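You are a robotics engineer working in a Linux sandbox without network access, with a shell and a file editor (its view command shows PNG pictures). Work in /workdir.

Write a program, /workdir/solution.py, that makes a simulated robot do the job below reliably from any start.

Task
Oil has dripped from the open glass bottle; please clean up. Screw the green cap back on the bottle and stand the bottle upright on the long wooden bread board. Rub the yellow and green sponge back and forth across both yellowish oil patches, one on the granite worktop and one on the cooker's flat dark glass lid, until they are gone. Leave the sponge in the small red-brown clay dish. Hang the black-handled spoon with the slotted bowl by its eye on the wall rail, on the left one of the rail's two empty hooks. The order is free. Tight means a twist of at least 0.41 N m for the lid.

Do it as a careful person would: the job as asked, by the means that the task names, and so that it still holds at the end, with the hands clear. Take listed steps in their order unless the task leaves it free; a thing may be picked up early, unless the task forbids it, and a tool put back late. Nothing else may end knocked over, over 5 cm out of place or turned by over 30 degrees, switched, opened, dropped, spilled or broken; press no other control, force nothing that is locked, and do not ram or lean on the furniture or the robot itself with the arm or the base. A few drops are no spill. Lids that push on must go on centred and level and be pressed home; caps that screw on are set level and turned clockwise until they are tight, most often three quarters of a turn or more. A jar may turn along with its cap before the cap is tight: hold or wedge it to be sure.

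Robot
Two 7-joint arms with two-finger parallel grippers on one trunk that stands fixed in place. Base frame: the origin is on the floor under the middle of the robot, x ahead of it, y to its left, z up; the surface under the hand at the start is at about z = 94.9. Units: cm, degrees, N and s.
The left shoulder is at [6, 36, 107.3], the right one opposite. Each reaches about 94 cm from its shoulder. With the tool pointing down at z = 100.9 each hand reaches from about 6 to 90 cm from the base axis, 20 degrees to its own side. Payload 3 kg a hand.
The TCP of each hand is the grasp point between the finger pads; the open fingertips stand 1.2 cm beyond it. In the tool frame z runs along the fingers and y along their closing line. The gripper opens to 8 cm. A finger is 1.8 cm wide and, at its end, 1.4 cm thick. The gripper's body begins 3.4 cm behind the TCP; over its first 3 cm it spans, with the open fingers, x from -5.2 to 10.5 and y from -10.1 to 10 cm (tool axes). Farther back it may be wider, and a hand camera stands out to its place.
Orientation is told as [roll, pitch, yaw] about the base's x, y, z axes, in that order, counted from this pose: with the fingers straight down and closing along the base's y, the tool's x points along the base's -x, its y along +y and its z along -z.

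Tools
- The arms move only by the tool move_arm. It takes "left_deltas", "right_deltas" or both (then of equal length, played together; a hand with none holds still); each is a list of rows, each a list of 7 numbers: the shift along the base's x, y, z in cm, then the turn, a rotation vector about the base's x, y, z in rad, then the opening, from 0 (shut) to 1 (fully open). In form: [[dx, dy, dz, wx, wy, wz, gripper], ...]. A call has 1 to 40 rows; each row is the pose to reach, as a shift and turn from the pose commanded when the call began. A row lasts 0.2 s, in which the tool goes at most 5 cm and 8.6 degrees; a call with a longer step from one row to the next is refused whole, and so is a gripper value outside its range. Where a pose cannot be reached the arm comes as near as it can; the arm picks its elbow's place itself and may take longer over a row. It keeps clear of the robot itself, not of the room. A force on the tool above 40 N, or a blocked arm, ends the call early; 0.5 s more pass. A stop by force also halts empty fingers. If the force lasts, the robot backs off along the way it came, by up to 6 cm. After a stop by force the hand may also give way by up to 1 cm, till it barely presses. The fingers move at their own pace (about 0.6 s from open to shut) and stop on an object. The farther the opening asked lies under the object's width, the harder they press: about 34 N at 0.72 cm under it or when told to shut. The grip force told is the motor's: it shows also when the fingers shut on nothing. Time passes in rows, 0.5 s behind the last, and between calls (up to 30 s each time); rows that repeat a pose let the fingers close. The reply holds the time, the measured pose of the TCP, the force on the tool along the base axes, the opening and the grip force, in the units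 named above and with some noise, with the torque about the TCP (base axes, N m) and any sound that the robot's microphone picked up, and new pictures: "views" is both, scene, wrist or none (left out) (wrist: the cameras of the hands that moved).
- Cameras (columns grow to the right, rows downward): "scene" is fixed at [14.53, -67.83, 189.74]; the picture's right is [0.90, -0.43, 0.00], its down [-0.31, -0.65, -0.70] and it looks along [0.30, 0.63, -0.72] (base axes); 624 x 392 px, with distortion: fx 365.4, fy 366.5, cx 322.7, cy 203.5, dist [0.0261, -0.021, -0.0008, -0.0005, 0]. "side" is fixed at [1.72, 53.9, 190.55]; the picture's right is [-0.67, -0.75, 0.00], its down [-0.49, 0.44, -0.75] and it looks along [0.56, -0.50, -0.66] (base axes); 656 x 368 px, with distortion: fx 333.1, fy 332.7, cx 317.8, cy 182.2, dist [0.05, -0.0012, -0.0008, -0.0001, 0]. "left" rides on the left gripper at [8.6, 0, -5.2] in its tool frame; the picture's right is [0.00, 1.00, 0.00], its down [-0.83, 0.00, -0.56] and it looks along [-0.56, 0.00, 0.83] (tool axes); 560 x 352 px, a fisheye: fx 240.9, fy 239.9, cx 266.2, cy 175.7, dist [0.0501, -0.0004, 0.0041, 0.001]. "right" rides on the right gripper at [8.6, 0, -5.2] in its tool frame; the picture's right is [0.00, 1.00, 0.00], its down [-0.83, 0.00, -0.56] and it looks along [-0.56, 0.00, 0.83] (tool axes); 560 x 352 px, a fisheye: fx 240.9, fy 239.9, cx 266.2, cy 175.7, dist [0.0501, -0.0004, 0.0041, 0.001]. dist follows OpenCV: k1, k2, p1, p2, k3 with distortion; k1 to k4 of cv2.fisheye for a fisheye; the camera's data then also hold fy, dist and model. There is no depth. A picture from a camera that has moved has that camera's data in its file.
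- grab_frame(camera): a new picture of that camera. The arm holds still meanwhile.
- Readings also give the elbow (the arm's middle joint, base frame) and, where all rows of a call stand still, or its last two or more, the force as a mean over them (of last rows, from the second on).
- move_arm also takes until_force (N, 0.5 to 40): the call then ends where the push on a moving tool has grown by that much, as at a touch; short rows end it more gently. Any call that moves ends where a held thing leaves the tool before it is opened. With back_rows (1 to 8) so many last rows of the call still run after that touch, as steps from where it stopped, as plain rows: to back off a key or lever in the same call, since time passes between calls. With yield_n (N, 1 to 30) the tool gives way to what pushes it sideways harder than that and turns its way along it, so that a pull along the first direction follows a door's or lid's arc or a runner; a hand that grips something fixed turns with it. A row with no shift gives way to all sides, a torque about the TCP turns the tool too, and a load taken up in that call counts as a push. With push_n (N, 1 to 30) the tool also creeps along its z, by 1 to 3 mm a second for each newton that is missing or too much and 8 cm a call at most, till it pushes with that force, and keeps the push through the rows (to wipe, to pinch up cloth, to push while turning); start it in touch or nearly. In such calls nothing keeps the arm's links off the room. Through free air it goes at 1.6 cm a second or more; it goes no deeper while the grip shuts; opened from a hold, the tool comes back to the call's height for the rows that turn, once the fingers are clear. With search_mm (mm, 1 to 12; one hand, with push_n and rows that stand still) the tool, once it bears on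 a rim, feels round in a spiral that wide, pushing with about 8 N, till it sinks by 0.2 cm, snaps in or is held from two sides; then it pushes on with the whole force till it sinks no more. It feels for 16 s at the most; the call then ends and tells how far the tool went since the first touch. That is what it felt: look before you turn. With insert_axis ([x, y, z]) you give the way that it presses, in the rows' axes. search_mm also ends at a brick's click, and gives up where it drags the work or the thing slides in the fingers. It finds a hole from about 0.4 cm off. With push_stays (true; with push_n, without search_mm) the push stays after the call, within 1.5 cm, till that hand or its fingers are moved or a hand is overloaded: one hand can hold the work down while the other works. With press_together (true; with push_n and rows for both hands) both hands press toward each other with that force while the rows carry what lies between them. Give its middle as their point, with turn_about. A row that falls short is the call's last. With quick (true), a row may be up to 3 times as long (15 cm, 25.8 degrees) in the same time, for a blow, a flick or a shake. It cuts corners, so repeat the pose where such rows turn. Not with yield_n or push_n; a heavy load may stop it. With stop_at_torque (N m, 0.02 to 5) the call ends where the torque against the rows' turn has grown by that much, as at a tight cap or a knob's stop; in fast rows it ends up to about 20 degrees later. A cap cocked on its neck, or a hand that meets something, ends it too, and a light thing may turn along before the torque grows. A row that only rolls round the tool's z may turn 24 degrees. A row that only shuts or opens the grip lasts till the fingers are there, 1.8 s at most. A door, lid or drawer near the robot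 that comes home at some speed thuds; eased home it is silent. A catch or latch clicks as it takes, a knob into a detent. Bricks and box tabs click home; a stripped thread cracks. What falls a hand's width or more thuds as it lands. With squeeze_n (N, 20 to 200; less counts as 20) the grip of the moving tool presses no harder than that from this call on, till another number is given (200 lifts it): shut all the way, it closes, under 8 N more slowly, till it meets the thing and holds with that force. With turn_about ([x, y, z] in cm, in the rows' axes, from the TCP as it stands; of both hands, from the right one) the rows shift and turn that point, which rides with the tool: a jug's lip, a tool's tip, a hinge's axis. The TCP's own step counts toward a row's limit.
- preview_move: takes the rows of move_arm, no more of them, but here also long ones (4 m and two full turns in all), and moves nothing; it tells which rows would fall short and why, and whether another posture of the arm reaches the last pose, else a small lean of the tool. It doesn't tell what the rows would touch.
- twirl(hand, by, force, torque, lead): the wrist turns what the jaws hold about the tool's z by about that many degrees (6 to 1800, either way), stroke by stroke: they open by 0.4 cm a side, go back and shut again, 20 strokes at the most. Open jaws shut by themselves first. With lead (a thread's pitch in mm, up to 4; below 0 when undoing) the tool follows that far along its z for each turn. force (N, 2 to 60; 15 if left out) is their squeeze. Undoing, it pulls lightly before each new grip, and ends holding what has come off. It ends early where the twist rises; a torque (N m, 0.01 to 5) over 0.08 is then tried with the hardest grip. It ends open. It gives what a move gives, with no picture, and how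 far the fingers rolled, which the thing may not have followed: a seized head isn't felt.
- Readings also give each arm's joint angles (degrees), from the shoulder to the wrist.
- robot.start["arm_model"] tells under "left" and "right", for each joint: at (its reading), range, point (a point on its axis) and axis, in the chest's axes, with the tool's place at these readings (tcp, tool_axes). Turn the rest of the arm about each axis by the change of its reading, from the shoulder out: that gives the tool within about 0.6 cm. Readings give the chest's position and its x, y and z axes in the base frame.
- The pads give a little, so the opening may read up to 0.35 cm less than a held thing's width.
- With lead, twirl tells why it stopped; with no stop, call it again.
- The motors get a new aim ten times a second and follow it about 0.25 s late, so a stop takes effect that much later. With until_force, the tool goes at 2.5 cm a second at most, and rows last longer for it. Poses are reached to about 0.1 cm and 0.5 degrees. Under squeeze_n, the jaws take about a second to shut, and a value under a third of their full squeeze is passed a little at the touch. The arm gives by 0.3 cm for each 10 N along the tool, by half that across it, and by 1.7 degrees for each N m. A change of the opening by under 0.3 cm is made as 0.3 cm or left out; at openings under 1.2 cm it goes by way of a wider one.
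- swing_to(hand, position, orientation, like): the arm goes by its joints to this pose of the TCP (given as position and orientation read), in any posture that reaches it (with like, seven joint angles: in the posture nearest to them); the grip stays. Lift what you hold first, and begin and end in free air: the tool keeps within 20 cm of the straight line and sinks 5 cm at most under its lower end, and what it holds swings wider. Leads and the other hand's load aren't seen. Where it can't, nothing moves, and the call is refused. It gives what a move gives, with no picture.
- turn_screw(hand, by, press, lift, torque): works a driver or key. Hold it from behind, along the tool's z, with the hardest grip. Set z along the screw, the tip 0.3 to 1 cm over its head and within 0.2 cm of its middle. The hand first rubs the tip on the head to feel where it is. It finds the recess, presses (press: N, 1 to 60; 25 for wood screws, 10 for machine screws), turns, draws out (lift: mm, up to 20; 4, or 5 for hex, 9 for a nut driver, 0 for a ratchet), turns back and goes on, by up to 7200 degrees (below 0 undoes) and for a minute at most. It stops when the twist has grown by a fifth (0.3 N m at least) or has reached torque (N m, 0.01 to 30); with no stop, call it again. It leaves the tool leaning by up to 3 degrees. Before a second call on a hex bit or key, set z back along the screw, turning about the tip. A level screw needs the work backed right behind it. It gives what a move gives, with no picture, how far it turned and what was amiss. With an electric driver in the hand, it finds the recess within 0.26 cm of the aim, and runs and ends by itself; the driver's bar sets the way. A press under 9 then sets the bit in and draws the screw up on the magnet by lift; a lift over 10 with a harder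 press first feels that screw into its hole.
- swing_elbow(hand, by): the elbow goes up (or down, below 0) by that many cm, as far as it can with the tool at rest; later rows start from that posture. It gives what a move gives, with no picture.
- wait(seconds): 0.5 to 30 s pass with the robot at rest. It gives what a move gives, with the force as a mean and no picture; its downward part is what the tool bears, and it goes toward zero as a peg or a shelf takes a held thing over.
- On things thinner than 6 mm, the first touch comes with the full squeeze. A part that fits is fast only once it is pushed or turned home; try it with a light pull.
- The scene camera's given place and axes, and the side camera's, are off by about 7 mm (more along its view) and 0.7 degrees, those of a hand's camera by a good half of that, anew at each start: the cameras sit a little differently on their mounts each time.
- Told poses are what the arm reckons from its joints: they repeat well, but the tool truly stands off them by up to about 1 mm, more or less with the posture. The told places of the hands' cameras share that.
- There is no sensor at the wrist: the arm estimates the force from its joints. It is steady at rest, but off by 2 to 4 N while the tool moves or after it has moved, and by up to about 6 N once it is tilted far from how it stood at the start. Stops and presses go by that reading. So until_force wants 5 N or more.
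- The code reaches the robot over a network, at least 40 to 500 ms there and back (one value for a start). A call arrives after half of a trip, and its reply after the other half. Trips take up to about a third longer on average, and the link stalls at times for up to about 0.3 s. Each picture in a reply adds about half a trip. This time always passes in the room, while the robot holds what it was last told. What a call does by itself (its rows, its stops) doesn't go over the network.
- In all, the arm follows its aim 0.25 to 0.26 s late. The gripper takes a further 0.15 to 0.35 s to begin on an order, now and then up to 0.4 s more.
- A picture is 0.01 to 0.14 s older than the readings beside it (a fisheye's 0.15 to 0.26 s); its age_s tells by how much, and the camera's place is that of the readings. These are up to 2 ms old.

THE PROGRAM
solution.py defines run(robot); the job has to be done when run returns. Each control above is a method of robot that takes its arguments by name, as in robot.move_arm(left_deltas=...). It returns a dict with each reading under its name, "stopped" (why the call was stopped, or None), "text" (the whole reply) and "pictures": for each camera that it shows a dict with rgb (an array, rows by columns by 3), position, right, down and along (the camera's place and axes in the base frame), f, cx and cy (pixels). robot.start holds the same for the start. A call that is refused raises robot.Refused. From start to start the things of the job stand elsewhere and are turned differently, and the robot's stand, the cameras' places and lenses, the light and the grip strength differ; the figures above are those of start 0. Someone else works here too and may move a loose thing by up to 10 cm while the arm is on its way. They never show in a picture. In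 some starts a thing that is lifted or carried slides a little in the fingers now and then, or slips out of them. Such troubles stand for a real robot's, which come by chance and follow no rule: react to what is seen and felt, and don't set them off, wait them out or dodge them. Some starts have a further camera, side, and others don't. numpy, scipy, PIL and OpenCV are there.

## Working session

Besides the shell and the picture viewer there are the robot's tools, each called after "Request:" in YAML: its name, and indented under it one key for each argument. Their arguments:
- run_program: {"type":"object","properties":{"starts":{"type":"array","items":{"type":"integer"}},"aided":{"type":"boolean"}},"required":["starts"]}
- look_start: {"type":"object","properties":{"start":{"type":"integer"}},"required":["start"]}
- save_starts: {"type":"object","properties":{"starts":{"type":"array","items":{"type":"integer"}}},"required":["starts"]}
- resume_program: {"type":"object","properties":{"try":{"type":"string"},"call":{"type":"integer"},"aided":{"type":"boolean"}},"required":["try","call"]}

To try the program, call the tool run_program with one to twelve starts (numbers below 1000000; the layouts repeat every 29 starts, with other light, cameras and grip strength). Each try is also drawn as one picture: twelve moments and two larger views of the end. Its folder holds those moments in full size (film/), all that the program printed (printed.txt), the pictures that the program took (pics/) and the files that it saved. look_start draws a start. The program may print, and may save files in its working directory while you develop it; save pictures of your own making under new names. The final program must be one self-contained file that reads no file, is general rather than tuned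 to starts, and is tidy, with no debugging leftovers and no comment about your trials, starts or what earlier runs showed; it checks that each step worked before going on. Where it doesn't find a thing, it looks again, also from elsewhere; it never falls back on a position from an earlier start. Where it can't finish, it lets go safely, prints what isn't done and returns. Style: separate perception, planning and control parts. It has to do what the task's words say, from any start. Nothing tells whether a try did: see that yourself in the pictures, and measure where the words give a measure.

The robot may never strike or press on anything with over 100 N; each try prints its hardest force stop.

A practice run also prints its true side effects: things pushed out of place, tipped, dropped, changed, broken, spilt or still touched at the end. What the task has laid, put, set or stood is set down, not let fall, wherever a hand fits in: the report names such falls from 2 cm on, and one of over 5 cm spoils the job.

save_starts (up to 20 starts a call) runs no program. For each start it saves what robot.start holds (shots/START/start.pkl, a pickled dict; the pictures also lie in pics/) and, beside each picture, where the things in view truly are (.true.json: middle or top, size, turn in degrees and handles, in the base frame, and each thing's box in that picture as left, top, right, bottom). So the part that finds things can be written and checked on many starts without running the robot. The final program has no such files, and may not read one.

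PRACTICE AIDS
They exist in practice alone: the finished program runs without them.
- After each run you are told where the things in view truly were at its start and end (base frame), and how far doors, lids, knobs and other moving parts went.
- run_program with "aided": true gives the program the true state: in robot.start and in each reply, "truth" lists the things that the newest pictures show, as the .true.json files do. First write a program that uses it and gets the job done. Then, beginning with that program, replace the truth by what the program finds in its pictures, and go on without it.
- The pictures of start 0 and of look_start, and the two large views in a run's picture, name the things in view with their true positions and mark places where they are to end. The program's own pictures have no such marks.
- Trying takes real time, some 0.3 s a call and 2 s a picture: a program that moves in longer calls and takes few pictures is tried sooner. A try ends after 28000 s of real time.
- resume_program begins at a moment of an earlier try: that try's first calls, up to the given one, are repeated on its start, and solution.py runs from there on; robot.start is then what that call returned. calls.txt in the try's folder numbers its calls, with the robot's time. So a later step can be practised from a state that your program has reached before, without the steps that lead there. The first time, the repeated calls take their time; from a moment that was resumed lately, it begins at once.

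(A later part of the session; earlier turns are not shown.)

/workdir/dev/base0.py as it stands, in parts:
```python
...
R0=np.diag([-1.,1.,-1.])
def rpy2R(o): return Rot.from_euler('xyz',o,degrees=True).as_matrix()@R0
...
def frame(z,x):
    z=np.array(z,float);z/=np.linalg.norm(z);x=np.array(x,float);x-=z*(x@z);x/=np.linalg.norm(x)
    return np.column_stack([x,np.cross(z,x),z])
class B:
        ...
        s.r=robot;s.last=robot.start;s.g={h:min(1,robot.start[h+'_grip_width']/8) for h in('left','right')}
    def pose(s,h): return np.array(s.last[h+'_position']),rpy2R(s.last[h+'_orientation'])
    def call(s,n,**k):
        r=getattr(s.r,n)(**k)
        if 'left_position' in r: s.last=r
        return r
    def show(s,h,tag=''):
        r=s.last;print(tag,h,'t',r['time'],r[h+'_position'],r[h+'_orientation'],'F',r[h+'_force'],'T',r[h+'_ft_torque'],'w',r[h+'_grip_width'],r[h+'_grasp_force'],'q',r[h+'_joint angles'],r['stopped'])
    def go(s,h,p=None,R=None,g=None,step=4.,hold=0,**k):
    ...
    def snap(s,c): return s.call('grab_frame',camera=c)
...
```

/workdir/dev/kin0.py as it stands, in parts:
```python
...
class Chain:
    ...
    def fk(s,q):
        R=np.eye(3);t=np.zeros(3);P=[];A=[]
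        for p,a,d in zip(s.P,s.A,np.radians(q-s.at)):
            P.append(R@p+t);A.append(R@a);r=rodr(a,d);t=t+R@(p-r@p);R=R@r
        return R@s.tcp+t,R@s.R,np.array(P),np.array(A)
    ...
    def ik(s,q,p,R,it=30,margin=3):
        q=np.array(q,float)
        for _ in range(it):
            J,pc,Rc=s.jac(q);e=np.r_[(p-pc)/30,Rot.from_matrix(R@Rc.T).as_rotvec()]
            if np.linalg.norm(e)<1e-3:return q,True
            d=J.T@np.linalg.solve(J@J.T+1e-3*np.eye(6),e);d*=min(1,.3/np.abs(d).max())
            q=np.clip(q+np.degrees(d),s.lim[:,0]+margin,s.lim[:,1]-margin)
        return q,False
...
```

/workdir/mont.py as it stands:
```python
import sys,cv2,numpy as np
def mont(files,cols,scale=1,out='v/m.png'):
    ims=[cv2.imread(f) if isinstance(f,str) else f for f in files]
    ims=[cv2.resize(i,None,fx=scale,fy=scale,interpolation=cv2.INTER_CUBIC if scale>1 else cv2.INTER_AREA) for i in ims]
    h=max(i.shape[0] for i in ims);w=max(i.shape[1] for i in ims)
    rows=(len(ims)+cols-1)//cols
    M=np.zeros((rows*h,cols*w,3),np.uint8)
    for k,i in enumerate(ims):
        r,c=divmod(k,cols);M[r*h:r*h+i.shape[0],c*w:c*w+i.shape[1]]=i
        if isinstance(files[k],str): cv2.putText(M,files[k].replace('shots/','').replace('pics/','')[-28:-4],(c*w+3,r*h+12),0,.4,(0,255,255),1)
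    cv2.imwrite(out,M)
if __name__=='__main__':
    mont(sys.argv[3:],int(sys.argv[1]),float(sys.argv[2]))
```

View /workdir/v/m.png

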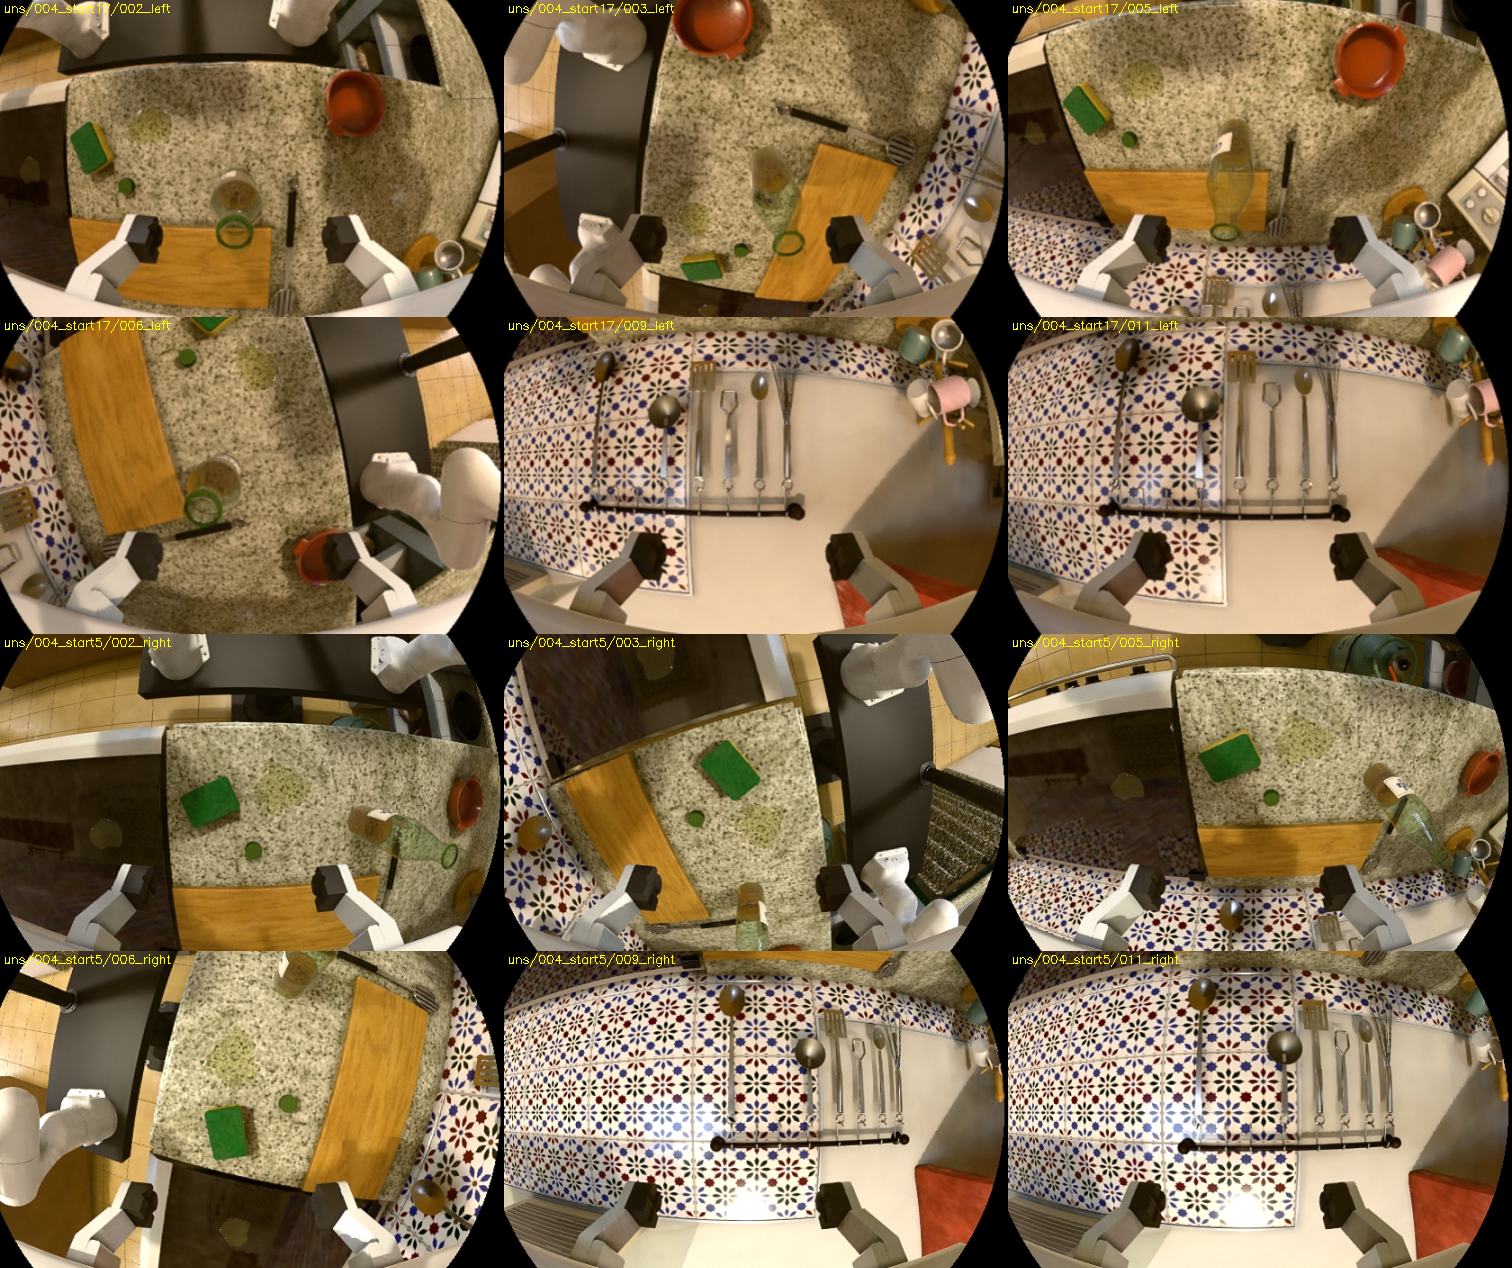

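```bash
cd /workdir && mkdir -p src && cat > src/a_head.py <<'E'
"""Clean up the oil: cap the bottle on the board, wipe both patches, stow the sponge, hang the spoon.

Lengths are in cm, angles in degrees, forces in N; places are in the robot's base frame.
"""
import itertools
import warnings
from dataclasses import dataclass

import cv2
import numpy as np
from scipy import ndimage, optimize, signal
from scipy.spatial.transform import Rotation

HANDS = ("left", "right")
SIDE = {"left": 1, "right": -1}
OTHER = {"left": "right", "right": "left"}
EX, EY, EZ = np.eye(3)
DOWN = np.diag([-1.0, 1.0, -1.0])
FULL_OPENING = 8.0
FINGERTIP = 1.2

# The sizes of the things of the job.
WORKTOP = 94.9
BOTTLE_HEIGHT, BOTTLE_RADIUS, MOUTH_RADIUS = 24.8, 3.3, 1.35
CAP_HEIGHT, CAP_RADIUS = 1.6, 1.65
BOARD_SIZE = (46.0, 20.0, 1.6)
SPONGE_SIZE = (9.0, 6.0, 3.2)
DISH_RADIUS, DISH_HEIGHT = 6.2, 3.9


class Trouble(Exception):
    """A step did not go as planned."""


# ======================================================================================
# Geometry
# ======================================================================================

def unit(v):
    v = np.asarray(v, float)
    return v / np.linalg.norm(v, axis=-1, keepdims=True)


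def distance(a, b):
    return np.linalg.norm(np.asarray(a, float) - b, axis=-1)


def at_height(xy, z):
    xy = np.asarray(xy, float)[..., :2]
    return np.concatenate([xy, np.full(xy.shape[:-1] + (1,), z)], axis=-1)


def heading(degrees):
    return np.array([np.cos(np.radians(degrees)), np.sin(np.radians(degrees)), 0.0])


def bearing(v):
    return np.degrees(np.arctan2(v[1], v[0]))


def wrap(degrees, period=360.0):
    return (degrees + period / 2) % period - period / 2


def turn(axis, degrees):
    return cv2.Rodrigues(np.asarray(axis, float) * np.radians(degrees))[0]


def rotation_between(start, end):
    return Rotation.from_matrix(end @ start.T).as_rotvec()


def pointing_down(yaw=0.0, pitch=0.0):
    """Tool axes with the fingers down; a positive pitch tips them towards the camera's side."""
    return turn(EZ, yaw) @ turn(EY, pitch) @ DOWN


def pointing_level(yaw):
    """Tool axes with the fingers level and the camera on top."""
    ahead = heading(yaw)
    return np.column_stack([EZ, np.cross(ahead, EZ), ahead])


def circle(radius, count=48):
    angles = np.arange(count) * 2 * np.pi / count
    return radius * np.column_stack([np.cos(angles), np.sin(angles), np.zeros(count)])


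class Sheet:
    """A raster of points on a plane: rows run along `first`, columns along `second`."""

    def __init__(self, origin, first, second, first_span, second_span, step):
        self.origin, self.first, self.second = (np.asarray(v, float) for v in (origin, first, second))
        self.low = np.array([first_span[0], second_span[0]], float)
        self.step = step
        self.shape = tuple(int(round((b - a) / step)) + 1 for a, b in (first_span, second_span))
        self.points = self.place(np.moveaxis(np.indices(self.shape), 0, -1))

    @classmethod
    def level(cls, z, x_span, y_span, step):
        return cls([0, 0, z], EX, EY, x_span, y_span, step)

    @classmethod
    def around(cls, xy, z, reach, step):
        return cls(at_height(xy, z), EX, EY, (-reach, reach), (-reach, reach), step)

    def place(self, index):
        along = self.low + np.asarray(index, float) * self.step
        return self.origin + along[..., :1] * self.first + along[..., 1:] * self.second

    def blur(self, image, width):
        return cv2.GaussianBlur(np.asarray(image, np.float32), (0, 0), width / self.step)


E
cat > src/b_view.py <<'E'
# ======================================================================================
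# Perception: the hand cameras
# ======================================================================================

class View:
    """One fisheye picture of a hand camera."""

    def __init__(self, hand, picture, mount=np.zeros(6)):
        self.hand = hand
        self.rgb = np.asarray(picture["rgb"], np.float32)
        self.focal = np.array([picture["f"], picture.get("fy", picture["f"])])
        self.middle = np.array([picture["cx"], picture["cy"]])
        self.distortion = np.append(np.asarray(picture["dist"], float)[3::-1], 1.0)
        self.told_position = np.asarray(picture["position"], float)
        axes = np.column_stack([picture["right"], picture["down"], picture["along"]])
        self.told_axes = Rotation.from_matrix(axes).as_matrix()
        self.set_mount(mount)

    def set_mount(self, mount):
        """Correct the told pose by a shift and a turn (degrees) in the camera's own axes."""
        self.position = self.told_position + self.told_axes @ mount[:3]
        self.axes = self.told_axes @ turn(mount[3:], 1.0)

    def pixel(self, points):
        local = (np.asarray(points, float) - self.position) @ self.axes
        off_axis = np.hypot(local[..., 0], local[..., 1]) + 1e-9
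        angle = np.arctan2(off_axis, local[..., 2])
        bent = angle * np.polyval(self.distortion, angle ** 2)
        return local[..., :2] * (bent / off_axis)[..., None] * self.focal + self.middle

    def local_ray(self, pixels):
        flat = (np.asarray(pixels, float) - self.middle) / self.focal
        bent = np.linalg.norm(flat, axis=-1, keepdims=True) + 1e-9
        angle = bent
        for _ in range(10):
            angle = bent / np.polyval(self.distortion, angle ** 2)
        return np.concatenate([flat * np.sin(angle) / bent, np.cos(angle)], axis=-1)

    def ray(self, pixels):
        return self.local_ray(pixels) @ self.axes.T

    def on_level(self, rays, z):
        return self.position + rays * ((z - self.position[2]) / rays[..., 2:])

    def sample(self, points, image=None):
        """The picture's values where a two-dimensional array of points shows in it."""
        where = self.pixel(points).astype(np.float32)
        image = self.rgb if image is None else np.asarray(image, np.float32)
        return cv2.remap(image, where[..., 0], where[..., 1], cv2.INTER_LINEAR)

    def frames(self, points):
        """Whether points fall inside the picture."""
        where = self.pixel(points)
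        inside = ((where > 1) & (where < np.array(self.rgb.shape[1::-1]) - 2)).all(axis=-1)
        return inside & (np.linalg.norm((where - self.middle) / self.focal, axis=-1) < 1.13)

    def sees(self, points):
        """Whether points fall in the part of the picture that open fingers leave free."""
        across, down = np.moveaxis((self.pixel(points) - self.middle) / self.focal, -1, 0)
        return self.frames(points) & ((down < 0.22) | ((np.abs(across) < 0.3) & (down < 0.55)))


def peak(score):
    """The highest point of a score map, to a fraction of a cell, and its height."""
    top = np.unravel_index(np.argmax(score), score.shape)
    place = np.array(top, float)
    for axis, index in enumerate(top):
        line = score[top[:axis] + (slice(None),) + top[axis + 1:]]
        if 0 < index < len(line) - 1:
            before, here, after = line[index - 1:index + 2]
            place[axis] += 0.5 * (after - before) / max(2 * here - before - after, 1e-9)
    return place, float(score[top])


def match_speckles(views, search):
    """For each pair of views, the camera rays under which both see the same bits of granite."""
    sheet = Sheet.level(WORKTOP, (20, 84), (-36, 52), 0.125)
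    half, reach = 16, int(search / sheet.step)
    grain, usable = [], []
    for view in views:
        grey = np.log(view.sample(sheet.points).mean(axis=-1) + 20)
        grain.append(sheet.blur(grey, 0.12) - sheet.blur(grey, 0.6))
        steep = unit(view.position - sheet.points)[..., 2] > 0.6
        usable.append(ndimage.minimum_filter(view.sees(sheet.points) & steep, 2 * half))
    edge = half + reach
    cells = list(itertools.product(*(range(edge, size - edge, 2 * half) for size in sheet.shape)))
    matches = []
    for a, b in itertools.combinations(range(len(views)), 2):
        found = []
        for i, j in cells:
            if usable[a][i, j] and usable[b][i, j]:
                score = cv2.matchTemplate(grain[b][i - edge:i + edge, j - edge:j + edge],
                                          grain[a][i - half:i + half, j - half:j + half], cv2.TM_CCOEFF_NORMED)
                place, height = peak(score)
                if height > 0.7 and (score > 0.7 * height).sum() < 25 and np.abs(place - reach).max() < reach - 1:
                    found.append([(i, j), place - reach + (i, j)])
        if len(found) >= 5:
            points = sheet.place(found)
            matches.append([(views[k], unit(points[:, n] - views[k].position) @ views[k].axes)
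                            for n, k in enumerate((a, b))])
    return matches


def calibrate_mounts(views):
    """How each hand's camera truly sits: the mounts with which all views agree on the granite."""
    def misfit(values):
        for view in views:
            view.set_mount(values.reshape(2, 6)[HANDS.index(view.hand)])
        gaps = [(a.on_level(rays_a @ a.axes.T, WORKTOP) - b.on_level(rays_b @ b.axes.T, WORKTOP))[:, :2].ravel()
                for (a, rays_a), (b, rays_b) in matches]
        return np.concatenate(gaps + [0.1 * values])

    values = np.zeros(12)
    for search in (3.0, 1.0):
        matches = match_speckles(views, search)
        values = optimize.least_squares(misfit, values, loss="soft_l1", f_scale=0.05).x
        res = misfit(values)
    global DBG; DBG=(len(matches), len(res)//2, np.percentile(np.abs(res),[50,90,99]))
    return dict(zip(HANDS, values.reshape(2, 6)))


E
cat > dv.py <<'E'
import glob,json,os,sys,time,pickle
for f in sorted(glob.glob('/workdir/src/*.py')): exec(compile(open(f).read(),f,'exec'))
from mont import mont
np.set_printoptions(precision=2,suppress=True,linewidth=200)
def load(f):
    f=f[:-4] if f.endswith('.png') else f
    d=json.load(open(f+'.json'));d['rgb']=cv2.imread(f+'.png')[...,::-1].copy();return d
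def V(f,m=None):
    h='left' if 'left' in os.path.basename(f) else 'right'
    return View(h,load(f),np.zeros(6) if m is None else m[h])
def u8(a): 
    a=np.clip(a,0,255).astype(np.uint8)
    return np.ascontiguousarray(a[...,::-1]) if a.ndim==3 else cv2.cvtColor(a,cv2.COLOR_GRAY2BGR)
def truth(s):
    T={}
    for f in glob.glob(f'/workdir/shots/{s%29}/pics/*.true.json'):
        for t in json.load(open(f))['things']: T[t['name'].split()[-1]]=t
    return T
E
cat > t3.py <<'E'
import dv
from dv import *
M={}
for s in(0,1,5,9,17,25):
    vs=[V(f) for f in sorted(glob.glob(f'runs/004_start{s}/pics/00[0-6]_[lr]*.png'))]
    t=time.time();m=calibrate_mounts(vs);print(s,m,dv.DBG,time.time()-t);M[s]=m
    for h in HANDS:
        vs=[V(f) for f in sorted(glob.glob(f'runs/004_start{s}/pics/00[0-6]_{h}.png'))]
        print('    ',h,calibrate_mounts(vs)[h],dv.DBG)
pickle.dump(M,open('mounts.pkl','wb'))
E
python3 t3.py
```

```text
0 {'left': array([-0.03,  0.09,  0.07,  0.06,  0.17, -0.11]), 'right': array([ 0.04, -0.15,  0.56,  0.19,  0.15,  0.42])} (45, 2685, array([0.03, 0.09, 0.45])) 3.7330570220947266
     left [-0.01  0.11  0.12  0.09  0.15 -0.01] (10, 741, array([0.03, 0.09, 0.21]))
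     right [-0.02 -0.18  0.52  0.15  0.24  0.37] (10, 694, array([0.03, 0.1 , 0.71]))
1 {'left': array([ 0.17,  0.14, -0.87, -0.11, -0.05,  0.18]), 'right': array([-0.05, -0.37, -0.33, -0.46,  0.27, -0.28])} (45, 3445, array([0.03, 0.08, 0.34])) 3.669312000274658
     left [ 0.22  0.23 -0.77  0.03 -0.12  0.37] (10, 1075, array([0.03, 0.08, 0.42]))
     right [-0.08 -0.36 -0.19 -0.45  0.29 -0.38] (10, 630, array([0.02, 0.06, 0.61]))
5 {'left': array([-0.15, -0.02, -1.27, -0.34, -0.02,  0.22]), 'right': array([ 0.42, -0.52,  0.18, -0.32, -0.09,  0.26])} (45, 3137, array([0.02, 0.06, 0.16])) 4.130558013916016
     left [-0.14 -0.06 -1.36 -0.4  -0.04  0.21] (10, 865, array([0.02, 0.05, 0.13]))
     right [ 0.34 -0.52  0.15 -0.32  0.02  0.18] (10, 739, array([0.01, 0.04, 0.45]))
9 {'left': array([ 0.42, -0.03,  0.41, -0.64,  0.06, -0.55]), 'right': array([ 0.26, -0.22,  0.13,  0.17,  0.32, -0.19])} (45, 3134, array([0.03, 0.09, 0.25])) 3.9594180583953857
     left [ 0.47  0.06  0.48 -0.5  -0.01 -0.33] (10, 994, array([0.02, 0.06, 0.47]))
     right [ 0.3  -0.19  0.32  0.21  0.25 -0.1 ] (10, 603, array([0.02, 0.06, 0.13]))
17 {'left': array([-0.21,  0.42,  0.13,  0.07,  0.29, -0.26]), 'right': array([ 0.13, -0.61,  0.86, -0.16, -0.14,  0.22])} (45, 2779, array([0.04, 0.09, 0.44])) 3.981644868850708
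     left [-0.28  0.4   0.2   0.05  0.4  -0.33] (10, 847, array([0.02, 0.07, 0.26]))
     right [ 0.15 -0.41  1.09  0.1  -0.16 -0.22] (10, 564, array([0.03, 0.08, 0.66]))
25 {'left': array([ 0.28,  0.27, -0.09, -0.42,  0.53, -0.28]), 'right': array([ 0.53, -0.19, -0.13,  0.15, -0.43, -0.13])} (45, 2753, array([0.02, 0.07, 0.39])) 4.6055872440338135
     left [ 0.32  0.3  -0.11 -0.38  0.47 -0.14] (10, 916, array([0.01, 0.05, 0.27]))
     right [ 0.43 -0.14 -0.16  0.22 -0.28 -0.37] (10, 478, array([0.03, 0.09, 0.72]))
```

```bash
cd /workdir && cat > t4.py <<'E'
import sys;sys.path.insert(0,'dev')
from kin0 import *;from base0 import *
np.set_printoptions(precision=0,suppress=True,linewidth=200)
st=pickle.load(open('shots/0/start.pkl','rb'))
K=Chain(st,'left')
for b in([63,-24],[71,-22],[61,-14],[66,-10]):
  for yaw in(-20,-40,-60,-80):
    a=np.array([np.cos(np.radians(yaw)),np.sin(np.radians(yaw)),0]);Rh=frame(a,[0,0,1])
    p0=np.array([45,20,127.]);q,ok=K.ik(K.at,p0,R0)
    p2=np.array([*b,107.]);p1=p2-9*a;pm=p2-18*a+[0,0,15]
    w=Rot.from_matrix(Rh@R0.T).as_rotvec();allok=True
    for i in range(1,19):
        q,ok=K.ik(q,p0+(pm-p0)*i/18,Rot.from_rotvec(w*i/18).as_matrix()@R0);allok&=ok
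    qm=q
    for u,v in((pm,p1),(p1,p2)):
      for i in range(1,6): q,ok=K.ik(q,u+(v-u)*i/5,Rh);allok&=ok
    print(b,yaw,qm,q,allok,'wrist',K.fk(q)[2][4],'elbow',K.fk(q)[2][3])
E
python3 t4.py
```

```text
[63, -24] -20 [-53. -69.  88.  95. 161. -12.  88.] [-91. -89.  98.  53. 156. -17. 109.] False wrist [ 41. -25. 104.] elbow [ 15.   4. 107.]
[63, -24] -40 [-38. -32.  80. 118. 161.  22.  31.] [-80. -96.  83.  81. 161.  20. 106.] False wrist [ 42. -17. 108.] elbow [  8.   4. 105.]
[63, -24] -60 [ 41.  -4.  -0. 121. 142.  33.  33.] [ 44.  35.   1.  87. 153.  35.  22.] True wrist [ 50.  -8. 115.] elbow [ 24.  18. 128.]
[63, -24] -80 [ 34.   6.  -6. 113. 111.  57.  56.] [ 41.  37.  -1.  86. 124.  50.  44.] True wrist [ 53.  -5. 113.] elbow [ 25.  19. 127.]
[71, -22] -20 [-63. -68.  89.  92. 161.  -5.  87.] [-117.  -79.  148.   33.   91.  -30.  116.] False wrist [ 49. -21. 102.] elbow [ 25.   9. 106.]
[71, -22] -40 [ 47.   3.  -5. 110. 161.  24.  -5.] [ 29.  46.  18.  70. 161.  25. -16.] False wrist [ 57.  -7. 115.] elbow [ 29.  20. 124.]
[71, -22] -60 [ 38.   5.  -4. 111. 132.  36.  42.] [ 42.  44.  -3.  73. 142.  34.  35.] True wrist [ 56.  -7. 114.] elbow [ 27.  18. 124.]
[71, -22] -80 [ 29.  16.  -7.  99. 107.  62.  61.] [ 37.  48.  -2.  70. 116.  51.  54.] True wrist [ 60.  -3. 112.] elbow [ 29.  19. 122.]
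[61, -14] -20 [-39. -71.  79. 119. 161.  -0.  87.] [-72. -96.  88.  93. 161.   5. 116.] False wrist [ 39. -14. 105.] elbow [  4.   4. 104.]
[61, -14] -40 [-22. -42.  61. 136. 161.  28.  49.] [-68. -96.  88. 108. 161.  36.  97.] False wrist [ 40.  -7. 106.] elbow [  2.   4. 104.]
[61, -14] -60 [ 38. -17.  -5. 136. 132.  38.  39.] [ 41.  21.  -2. 109. 150.  45.  23.] True wrist [ 48.   2. 115.] elbow [ 21.  24. 134.]
[61, -14] -80 [ 31.  -4. -12. 125. 105.  66.  56.] [ 38.  25.  -5. 106. 123.  60.  41.] True wrist [ 52.   5. 114.] elbow [ 23.  24. 133.]
[66, -10] -20 [-44. -70.  77. 123. 161.   8.  85.] [-77. -96.  86.  94. 161.  12. 115.] False wrist [ 44. -10. 107.] elbow [  7.   3. 105.]
[66, -10] -40 [ 13. -18.  22. 133. 161.  27.  18.] [-14.  37.  57. 106. 161.  37. -27.] False wrist [ 53.   6. 115.] elbow [ 30.  35. 130.]
[66, -10] -60 [ 35. -13. -10. 132. 124.  44.  45.] [ 39.  24.  -7. 106. 143.  48.  30.] True wrist [ 52.   6. 115.] elbow [ 22.  24. 133.]
[66, -10] -80 [ 26.   2. -15. 118. 101.  72.  58.] [ 34.  28.  -8. 102. 118.  64.  45.] True wrist [ 56.   9. 113.] elbow [ 25.  24. 131.]
```

```bash
cd /workdir && sed -i "s/r=s.last;print(tag,h,/r=s.last;log(tag,h,/" dev/base0.py && cat >> dev/base0.py <<'E'
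import warnings;warnings.simplefilter('ignore')
def log(*a):
    with open('log.txt','a') as f: print(*a,file=f)
def extra(r): log('   >>',' | '.join(l for l in r['text'].split('\n') if not l.startswith(('left_','right_','chest','time'))))
def tr(r,*names):
    for t in r.get('truth',[]):
        if any(n in t['name'] for n in names): log('   T',t)
def level(yaw): return frame([np.cos(np.radians(yaw)),np.sin(np.radians(yaw)),0],[0,0,1])
def rel(b,h,d,n=1,g=None,**k):
    if g is not None:b.g[h]=g
    r=b.call('move_arm',**{h+'_deltas':[[*map(float,np.array(d)*i/n),0,0,0,b.g[h]] for i in range(1,n+1)]},**k);b.show(h,'rel');extra(r);return r
E
cat > dev/e3.py <<'E'
def run(robot):
    b=B(robot);R='right';L='left'
    b.go(L,[40,35,130],rpy2R([0,0,0]))
    b.go(R,[35.8,10.4,126],rpy2R([0,0,20]));b.snap(R)
    b.go(R,[35.8,10.4,118.6],rpy2R([0,0,20]),step=2)
    rel(b,R,[0,0,0],2,g=0,squeeze_n=200);tr(b.snap(R),'oil')
    rel(b,R,[0,0,2.5],3)
    b.go(R,[63,3,121.1],rpy2R([0,0,10]),step=2.5)
    b.go(R,[63,-24,121.1],rpy2R([0,0,0]),step=2.5);tr(b.snap(R),'oil')
    rel(b,R,[0,0,-2],10,until_force=6)
    rel(b,R,[0,0,0],2,g=1)
    rel(b,R,[0,0,7],3);tr(b.snap(R),'oil')
    b.go(R,[50,-13,127],rpy2R([0,0,0]))
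    b.go(R,[52,-15,102],rpy2R([0,0,0]),g=.65);b.snap(R)
    b.go(R,[52,-15,96.45],rpy2R([0,0,0]),step=1.5)
    rel(b,R,[0,0,0],2,g=0);tr(b.snap(R),'oil','lid')
    b.go(R,[52,-15,125],rpy2R([0,0,0]))
    a=level(-80)[:,2];p=np.array([63,-24,105.])-.4*a
    b.go(L,[45,20,127],rpy2R([0,0,0]))
    b.go(R,[63,-24,125],rpy2R([0,0,0]))
    b.go(L,p-22*a+[0,0,12],level(-80))
    b.go(L,p-12*a,level(-80));b.snap(L)
    b.go(L,p,level(-80),step=1.5);b.snap(L)
    rel(b,L,[0,0,0],2,g=0,squeeze_n=200);tr(b.snap(R),'oil','lid');b.snap('scene')
    b.go(R,[63,-24,123.4],rpy2R([0,0,0]),step=1);b.snap(R)
    rel(b,R,[0,0,-2],14,until_force=6);tr(b.snap(R),'oil','lid')
    r=b.call('twirl',hand=R,by=720,force=30,torque=.5,lead=3);b.show(R,'twirl');b.show(L);extra(r);log(list(r));tr(b.snap(R),'oil','lid')
    b.snap('scene')
E
cat dev/base0.py dev/e3.py > solution.py
```

```text
(no output)
```

Request:
run_program:
  starts: [0]
  aided: true

```text
start 0: the program ran to its end; ended at 92 s after 38 calls; force stops 0; side effects: oil bottle is still touched; picture: runs/005_start0/film.png
truly, at the start (base frame, cm): screw-top oil bottle middle [35.8, 10.4, 107.3], turned -26.0 degrees; long bread board middle [65.9, -10.0, 95.7], turned -90.0 degrees; sponge middle [41.3, -22.3, 96.5]; small clay dish middle [56.4, 34.3, 96.8], turned -94.0 degrees; slotted spoon middle [66.6, 18.0, 95.7], turned -90.0 degrees; tool rail hook 6 top [84.8, -13.0, 137.1], turned -90.0 degrees
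truly, at the end (base frame, cm): screw-top oil bottle middle [63.0, -24.0, 108.9], turned -44.0 degrees; long bread board middle [65.9, -10.0, 95.7], turned -90.0 degrees; sponge middle [41.3, -22.3, 96.5]; small clay dish middle [56.4, 34.3, 96.8], turned -94.0 degrees; slotted spoon middle [66.6, 18.0, 95.7], turned -90.0 degrees; tool rail hook 6 top [84.8, -13.0, 137.1], turned -90.0 degrees; lid middle [63.0, -24.0, 120.9], turned 5.0 degrees; serving spoon middle [85.0, -24.5, 119.6], turned -90.0 degrees; tea strainer middle [85.0, -5.5, 127.1], turned -90.0 degrees; potato masher middle [85.1, 2.5, 122.6], turned -90.0 degrees; bottle opener middle [85.1, 8.7, 126.5], turned -90.0 degrees
truly, parts that move: top green drawer slides from 0 (shut) to 390 (open) mm: 0 at the start, 0 to 0 on the way, 0 at the end; oven dial turns from 0 (shut) to 240 (open) degrees: 0 at the start, 0 to 0 on the way, 0 at the end
```

```bash
cd /workdir; cat runs/005_start0/log.txt | grep -v '>> *$' | sed 's/ T \[/ T[/; s/, /,/g; s/joints allow a turn about the tool.s z of/roll/' | cut -c1-330
```

```text
go left t 2.5 [39.98,35.02,129.99] [-0.1,0.1,-0.1] F [0.9,1.4,0.9] T[-0.11,-0.08,0.02] w 7.99 0.0 q [25.9,-37.8,-15.2,118.5,-9.2,98.3,12.4] None
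go right t 5.5 [35.71,10.46,126.05] [-0.1,-0.1,19.9] F [0.0,-0.5,1.4] T[0.08,0.04,-0.09] w 7.99 0.1 q [20.1,-0.9,36.9,91.5,0.4,89.2,37.2] None
go right t 7.5 [35.89,10.35,118.52] [0.0,-0.1,19.8] F [0.3,0.5,1.3] T[-0.08,0.15,-0.02] w 7.99 0.1 q [20.0,-2.7,36.3,104.3,1.6,77.8,36.2] None
rel right t 9.5 [35.89,10.36,118.55] [0.1,-0.1,20.0] F [0.0,0.7,0.9] T[-0.13,0.17,0.02] w 2.63 34.7 q [20.0,-2.8,36.3,104.3,1.6,77.8,36.0] None
   >> right roll: [80.0,-240.0]
   T {'name': 'screw-top oil bottle','centre': [35.8,10.3,107.3],'size': [6.6,6.6,24.8],'yaw': -25.0,'tilt': 0,'foot_top_z': [94.9,119.7]}
rel right t 11.2 [35.92,10.39,121.01] [0.0,-0.1,20.0] F [1.2,0.7,-4.8] T[-0.01,0.22,-0.06] w 2.63 33.8 q [20.1,-2.4,36.3,100.3,1.4,81.5,36.1] None
   >> right roll: [80.0,-240.0]
go right t 14.4 [62.99,2.93,121.16] [0.2,0.1,10.1] F [-1.2,1.4,-2.9] T[-0.15,0.02,-0.16] w 2.63 34.4 q [18.4,30.7,25.8,57.0,-12.7,94.7,29.8] None
go right t 17.3 [63.02,-23.97,121.06] [-0.2,0.2,0.2] F [-0.7,0.4,-3.8] T[0.09,0.05,0.02] w 2.63 33.6 q [-3.7,4.1,16.4,93.1,-1.3,83.2,12.6] None
   T {'name': 'screw-top oil bottle','centre': [62.9,-24.0,109.8],'size': [6.6,6.6,24.8],'yaw': -45.0,'tilt': 0,'foot_top_z': [97.4,122.2]}
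rel right t 19.9 [63.0,-23.95,120.17] [-0.2,0.1,0.3] F [-0.6,-0.2,-0.8] T[0.11,-0.06,-0.05] w 2.63 33.8 q [-3.7,3.9,16.3,94.5,-1.3,81.8,12.5] stopped in row 8 (right hand): the force on the tool changed by as much as was asked; the commanded pose now lies on the row's line,as far along as the tool got
   >> right roll: [100.0,-220.0] | stopped in row 8 (right hand): the force on the tool changed by as much as was asked; the commanded pose now lies on the row's line,as far along as the tool got
rel right t 21.8 [63.01,-23.95,120.2] [-0.2,0.1,0.2] F [0.1,0.2,0.5] T[0.12,0.06,-0.07] w 7.99 0.1 q [-3.7,4.0,16.3,94.5,-1.3,81.9,12.5] None
   >> right roll: [100.0,-220.0]
rel right t 23.2 [62.99,-23.97,127.12] [-0.2,0.0,0.2] F [0.6,0.1,0.5] T[0.05,0.23,-0.07] w 7.99 0.0 q [-3.0,6.2,16.3,81.4,-1.9,92.7,12.9] None
   >> right roll: [100.0,-220.0]
   T {'name': 'screw-top oil bottle','centre': [62.9,-24.1,108.9],'size': [6.6,6.6,24.8],'yaw': -45.0,'tilt': 0,'foot_top_z': [96.5,121.3]}
go right t 25.3 [49.96,-13.04,127.02] [-0.2,-0.1,-0.3] F [-0.2,-0.6,1.2] T[0.2,0.21,-0.08] w 7.99 0.1 q [2.9,-11.5,21.7,101.1,4.0,89.6,24.5] None
go right t 27.6 [52.08,-14.94,101.99] [0.2,0.4,0.3] F [-0.5,-0.1,0.2] T[0.1,-0.07,0.02] w 5.18 0.0 q [2.9,-3.7,21.4,130.6,2.1,53.1,22.7] None
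go right t 29.5 [51.96,-15.02,96.5] [0.0,0.0,-0.3] F [-1.6,0.5,2.1] T[-0.14,-0.12,0.0] w 5.18 0.0 q [3.1,1.2,21.5,134.3,-0.7,44.6,25.3] None
rel right t 31.3 [51.96,-15.02,96.5] [0.0,-0.1,-0.3] F [-1.6,0.6,2.1] T[-0.17,-0.14,0.0] w 3.2 33.7 q [3.1,1.2,21.5,134.3,-0.7,44.6,25.3] None
   >> right roll: [90.0,-230.0]
   T {'name': 'screw-top oil bottle','centre': [62.9,-24.1,108.9],'size': [6.6,6.6,24.8],'yaw': -45.0,'tilt': 0,'foot_top_z': [96.5,121.3]}
   T {'name': 'lid','centre': [52.0,-15.1,95.7],'size': [3.3,3.3,1.6],'yaw': -90.0,'tilt': 0,'foot_top_z': [94.9,96.5]}
go right t 34.1 [52.01,-15.03,125.02] [0.2,0.1,0.2] F [-0.2,1.4,0.8] T[-0.18,0.0,-0.06] w 3.2 34.5 q [3.2,-10.0,19.0,102.9,3.5,86.7,21.5] None
go left t 35.9 [44.95,19.92,126.98] [0.1,0.0,0.0] F [-0.3,2.2,-0.6] T[-0.13,0.03,0.03] w 7.99 0.1 q [29.5,-23.6,-5.4,113.7,-2.3,89.9,24.6] None
go right t 37.5 [63.0,-24.03,125.01] [0.1,-0.1,0.0] F [-0.2,0.9,1.3] T[0.0,0.09,-0.13] w 3.2 34.4 q [-1.3,5.0,14.0,86.2,-1.1,88.9,12.7] None
go left t 41.6 [59.16,-1.93,116.97] [143.5,89.9,-116.4] F [-2.9,1.6,-0.7] T[-0.16,0.09,0.19] w 7.99 0.0 q [31.7,4.6,-8.3,120.8,111.5,63.8,49.8] None
go left t 43.2 [60.85,-11.79,105.07] [-177.2,89.9,-77.3] F [-2.4,2.5,-0.5] T[-0.2,0.0,0.26] w 7.99 0.1 q [37.6,24.6,-6.7,109.6,123.1,63.4,38.9] None
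go left t 46.1 [62.89,-23.63,105.02] [179.6,90.0,-80.5] F [-2.6,3.5,-1.7] T[-0.31,-0.04,0.19] w 7.99 0.1 q [42.3,38.5,-2.6,86.8,125.7,52.1,42.8] None
rel left t 48.8 [62.85,-23.64,105.01] [-126.7,89.9,-26.8] F [-2.9,3.5,-0.7] T[-0.25,-0.05,0.2] w 6.52 34.1 q [42.3,38.4,-2.6,86.9,125.8,52.0,42.6] None
   >> left roll: [280.0,-80.0]
   T {'name': 'screw-top oil bottle','centre': [63.0,-24.1,108.9],'size': [6.6,6.6,24.8],'yaw': -45.0,'tilt': 0,'foot_top_z': [96.5,121.3]}
   T {'name': 'lid','centre': [63.1,-24.1,124.2],'size': [3.3,3.3,1.6],'yaw': -90.0,'tilt': 0,'foot_top_z': [123.4,125.0]}
go right t 50.7 [62.98,-24.0,123.45] [0.1,-0.1,-0.1] F [0.4,0.9,1.8] T[0.02,0.1,-0.06] w 3.2 34.1 q [-1.3,4.3,13.9,89.2,-1.0,86.4,12.6] None
rel right t 54.8 [62.95,-24.0,121.92] [0.0,-0.1,-0.1] F [-0.5,1.1,1.7] T[-0.07,0.05,-0.04] w 3.2 34.5 q [-1.3,3.9,13.8,92.0,-0.9,84.1,12.6] stopped in row 14 (right hand): the force on the tool changed by as much as was asked; the commanded pose now lies on the row's line,as far along as the tool got
   >> right roll: [100.0,-220.0] | stopped in row 14 (right hand): the force on the tool changed by as much as was asked; the commanded pose now lies on the row's line,as far along as the tool got
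   T {'name': 'screw-top oil bottle','centre': [63.0,-24.0,108.9],'size': [6.6,6.6,24.8],'yaw': -45.0,'tilt': 0,'foot_top_z': [96.5,121.3]}
   T {'name': 'lid','centre': [63.0,-24.0,121.2],'size': [3.3,3.3,1.6],'yaw': -90.0,'tilt': 0,'foot_top_z': [120.3,122.0]}
twirl right t 91.0 [62.97,-24.03,121.63] [0.0,0.6,83.6] F [0.8,1.1,1.8] T[0.06,0.14,0.0] w 4.97 0.1 q [-0.1,4.0,12.7,92.2,-1.5,84.1,-70.9] the twist at the wrist rose to the torque asked for
 left t 91.0 [62.89,-23.61,104.98] [-161.0,89.9,-61.0] F [-1.6,0.4,-2.0] T[-0.35,0.08,0.12] w 6.52 34.0 q [42.2,38.5,-2.5,86.9,125.8,52.1,42.6] the twist at the wrist rose to the torque asked for
   >> fingers rolled: 264.0 | strokes: 4 | stopped: the twist at the wrist rose to the torque asked for
['stopped','text','time','left_position','left_orientation','left_force','left_mean force','left_ft_torque','left_grip_width','left_grasp_force','left_joint angles','left_elbow','right_position','right_orientation','right_force','right_mean force','right_ft_torque','right_grip_width','right_grasp_force','right_joint angles','rig
   T {'name': 'screw-top oil bottle','centre': [63.0,-24.0,108.9],'size': [6.6,6.6,24.8],'yaw': -44.0,'tilt': 0,'foot_top_z': [96.5,121.3]}
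   T {'name': 'lid','centre': [63.0,-24.0,120.9],'size': [3.3,3.3,1.6],'yaw': 5.0,'tilt': 0,'foot_top_z': [120.1,121.7]}
```

```bash
cd /workdir && ls runs/005_start0/pics | grep png | tr '\n' ' '; python3 mont.py 3 1.0 $(ls runs/005_start0/pics/*.png | grep -v 000_ | sed -n '2p;6,9p;11,14p')
```

```text
000_left.png 000_right.png 000_scene.png 000_side.png 004_right.png 007_right.png 013_right.png 018_right.png 021_right.png 025_right.png 033_left.png 035_left.png 038_right.png 039_scene.png 041_right.png 044_right.png 047_right.png 048_scene.png 
```

View /workdir/v/m.png

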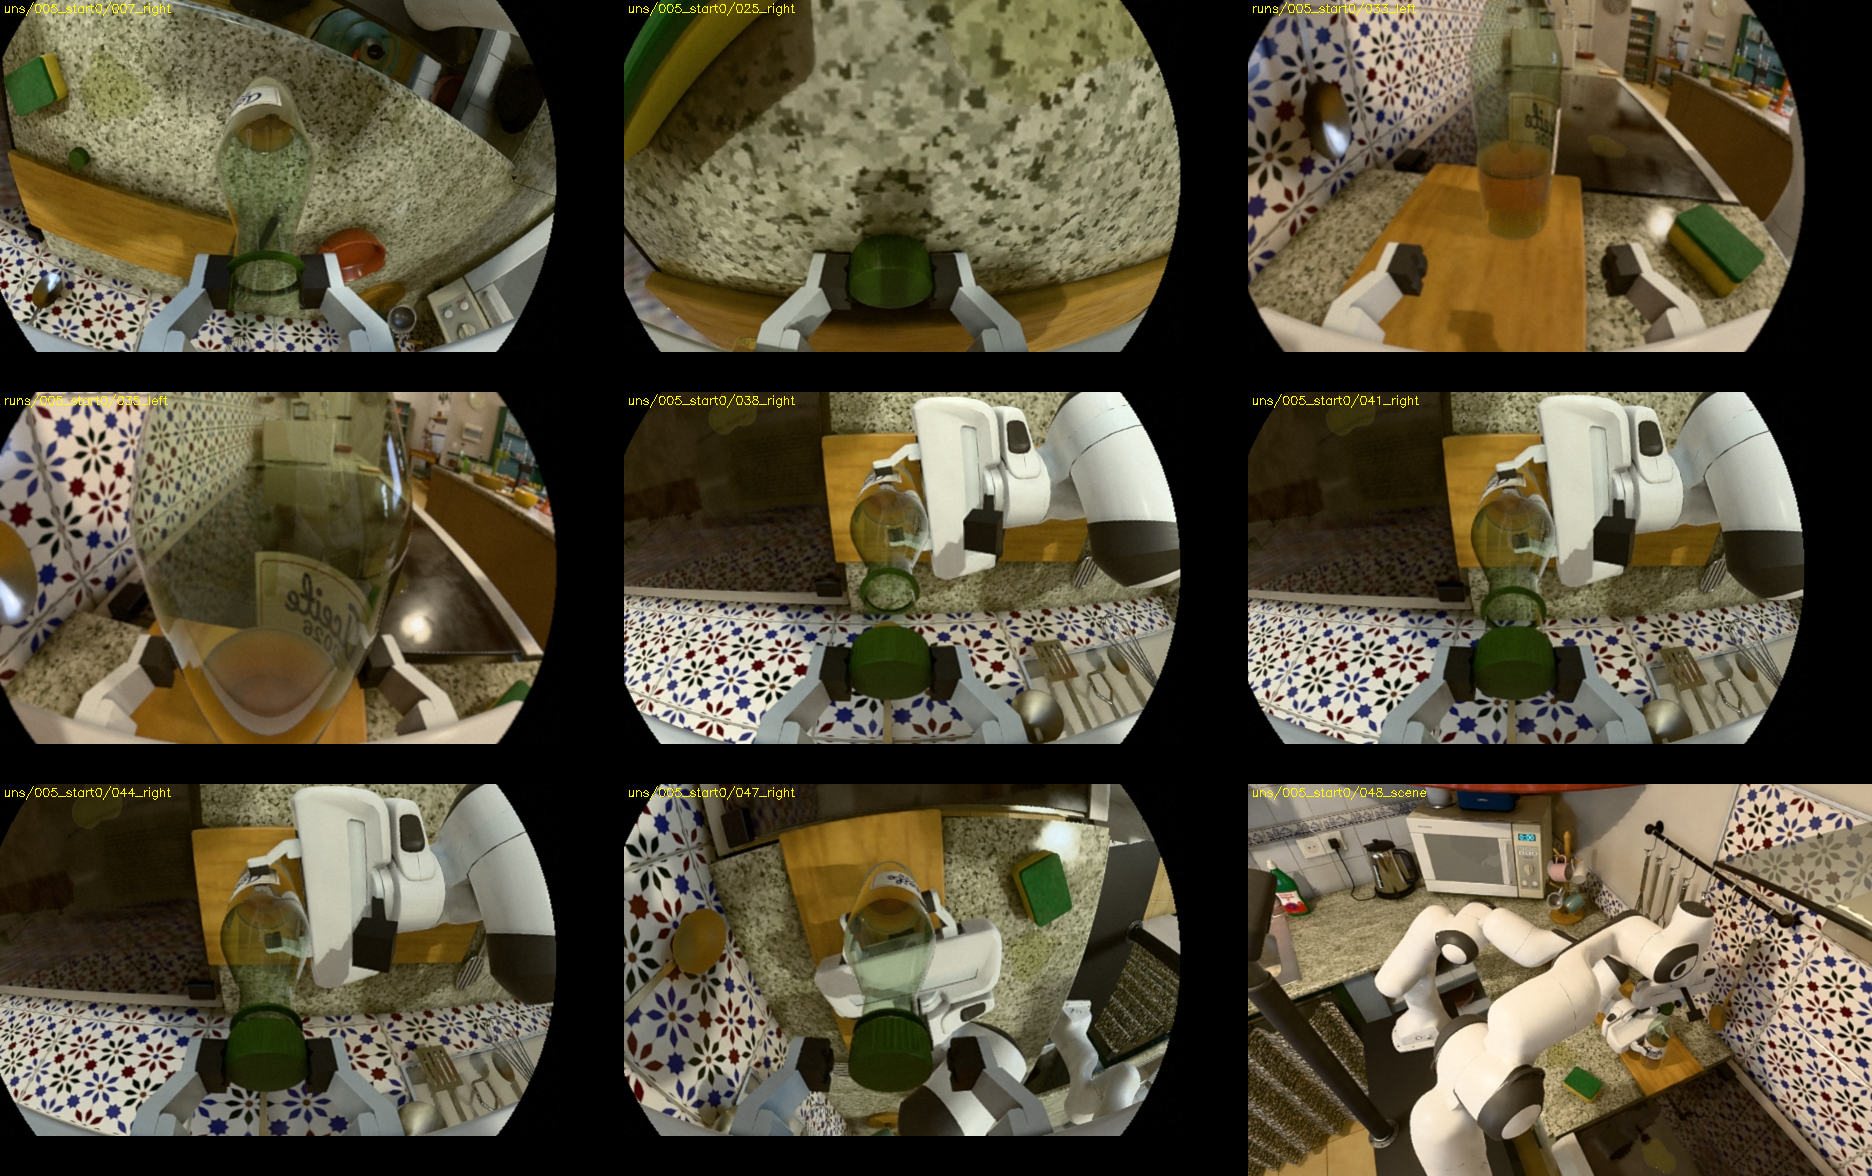

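```bash
cd /workdir && cat > t5.py <<'E'
from dv import *
M=pickle.load(open('mounts.pkl','rb'))
S={}
for s in range(29):
    T=truth(s);o=np.array(T['6']['top'])-[84.8,-13,137.1]
    for h in HANDS:
        v=V(f'shots/{s}/pics/000_{h}')
        def col(p,r):
            sh=Sheet.around(p,p[2],r,.2);return np.median(v.sample(sh.points).reshape(-1,3),0)
        g=col(o+[45,5,94.9],15)
        for n,c in dict(granite=g,sponge=col(at_height(T['sponge']['centre'],98.1),1.5),cap=col(o+[52,-15,96.5],.6),dish=col(T['dish']['centre'],4),board=col(T['board']['centre'],7),handle=col(np.array(T['spoon']['centre'])-[8,0,0],.3),patch=col(o+[39.5,-9,94.9],2),lid=col(o+[50,-60,89],3),lidp=col(o+[50,-48,89],1)).items():
            S.setdefault(n,[]).append([np.log(c[1]/c[0]),np.log(c[1]/(c[2]+1)),c[1],np.log(c[1]/c[0])-np.log(g[1]/g[0]),np.log(c[1]/(c[2]+1))-np.log(g[1]/g[2]),c[1]/g[1]])
for n,a in S.items(): print('%8s'%n,*[np.percentile(np.array(a)[:,k],[2,50,98]) for k in range(6)])
ims=[]
for s in(0,1,9):
  for f in('002_right','005_right','006_right'):
    v=V(f'runs/004_start{s}/pics/{f}',M[s]);sh=Sheet.level(89,(35,65),(-63,-33),.15);a=v.sample(sh.points)*2.5
    sh=Sheet.level(94.9,(25,55),(-24,6),.15);b=sh.blur(v.sample(sh.points),.3);y=np.log((b[...,1]+5)/(b[...,2]+5));y-=np.median(y)
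    ims.append(np.hstack([u8(a),u8(v.sample(sh.points)),u8(100+y*500)]))
mont(ims,3,1)
E
python3 t5.py
```

```text
 granite [-0.2  -0.13 -0.08] [0.31 0.37 0.45] [ 91.59 119.07 164.38] [0. 0. 0.] [-0.02 -0.01 -0.01] [1. 1. 1.]
  sponge [0.7  0.88 1.05] [1.14 1.33 1.49] [65.4  80.16 98.22] [0.83 1.02 1.17] [0.81 0.94 1.11] [0.57 0.68 0.79]
     cap [0.13 0.22 0.32] [1.28 1.61 1.8 ] [66.72 79.11 95.54] [0.26 0.35 0.4 ] [0.93 1.22 1.4 ] [0.58 0.66 0.79]
    dish [-1.02 -0.97 -0.88] [1.48 2.09 2.34] [28.91 44.24 56.1 ] [-0.88 -0.83 -0.75] [1.14 1.72 1.97] [0.24 0.36 0.45]
   board [-0.46 -0.4  -0.32] [1.2  1.31 1.4 ] [ 93.83 110.58 134.5 ] [-0.29 -0.27 -0.22] [0.82 0.93 1.02] [0.82 0.93 1.09]
  handle [-0.58 -0.33 -0.11] [0.38 1.39 2.47] [11.86 21.72 88.58] [-0.46 -0.2   0.04] [0.02 1.03 2.11] [0.11 0.18 0.77]
   patch [-0.17 -0.12 -0.03] [0.49 0.59 0.69] [ 90.31 121.52 163.07] [0.   0.02 0.07] [0.13 0.21 0.29] [0.87 1.01 1.22]
     lid [-1.1  -0.46 -0.31] [0.95 1.6  2.17] [ 6.1  20.55 31.16] [-0.94 -0.32 -0.21] [0.63 1.22 1.84] [0.06 0.18 0.27]
    lidp [-0.38 -0.29 -0.18] [0.85 1.17 1.49] [25.23 37.43 49.98] [-0.25 -0.16 -0.1 ] [0.48 0.79 1.05] [0.22 0.32 0.41]
```

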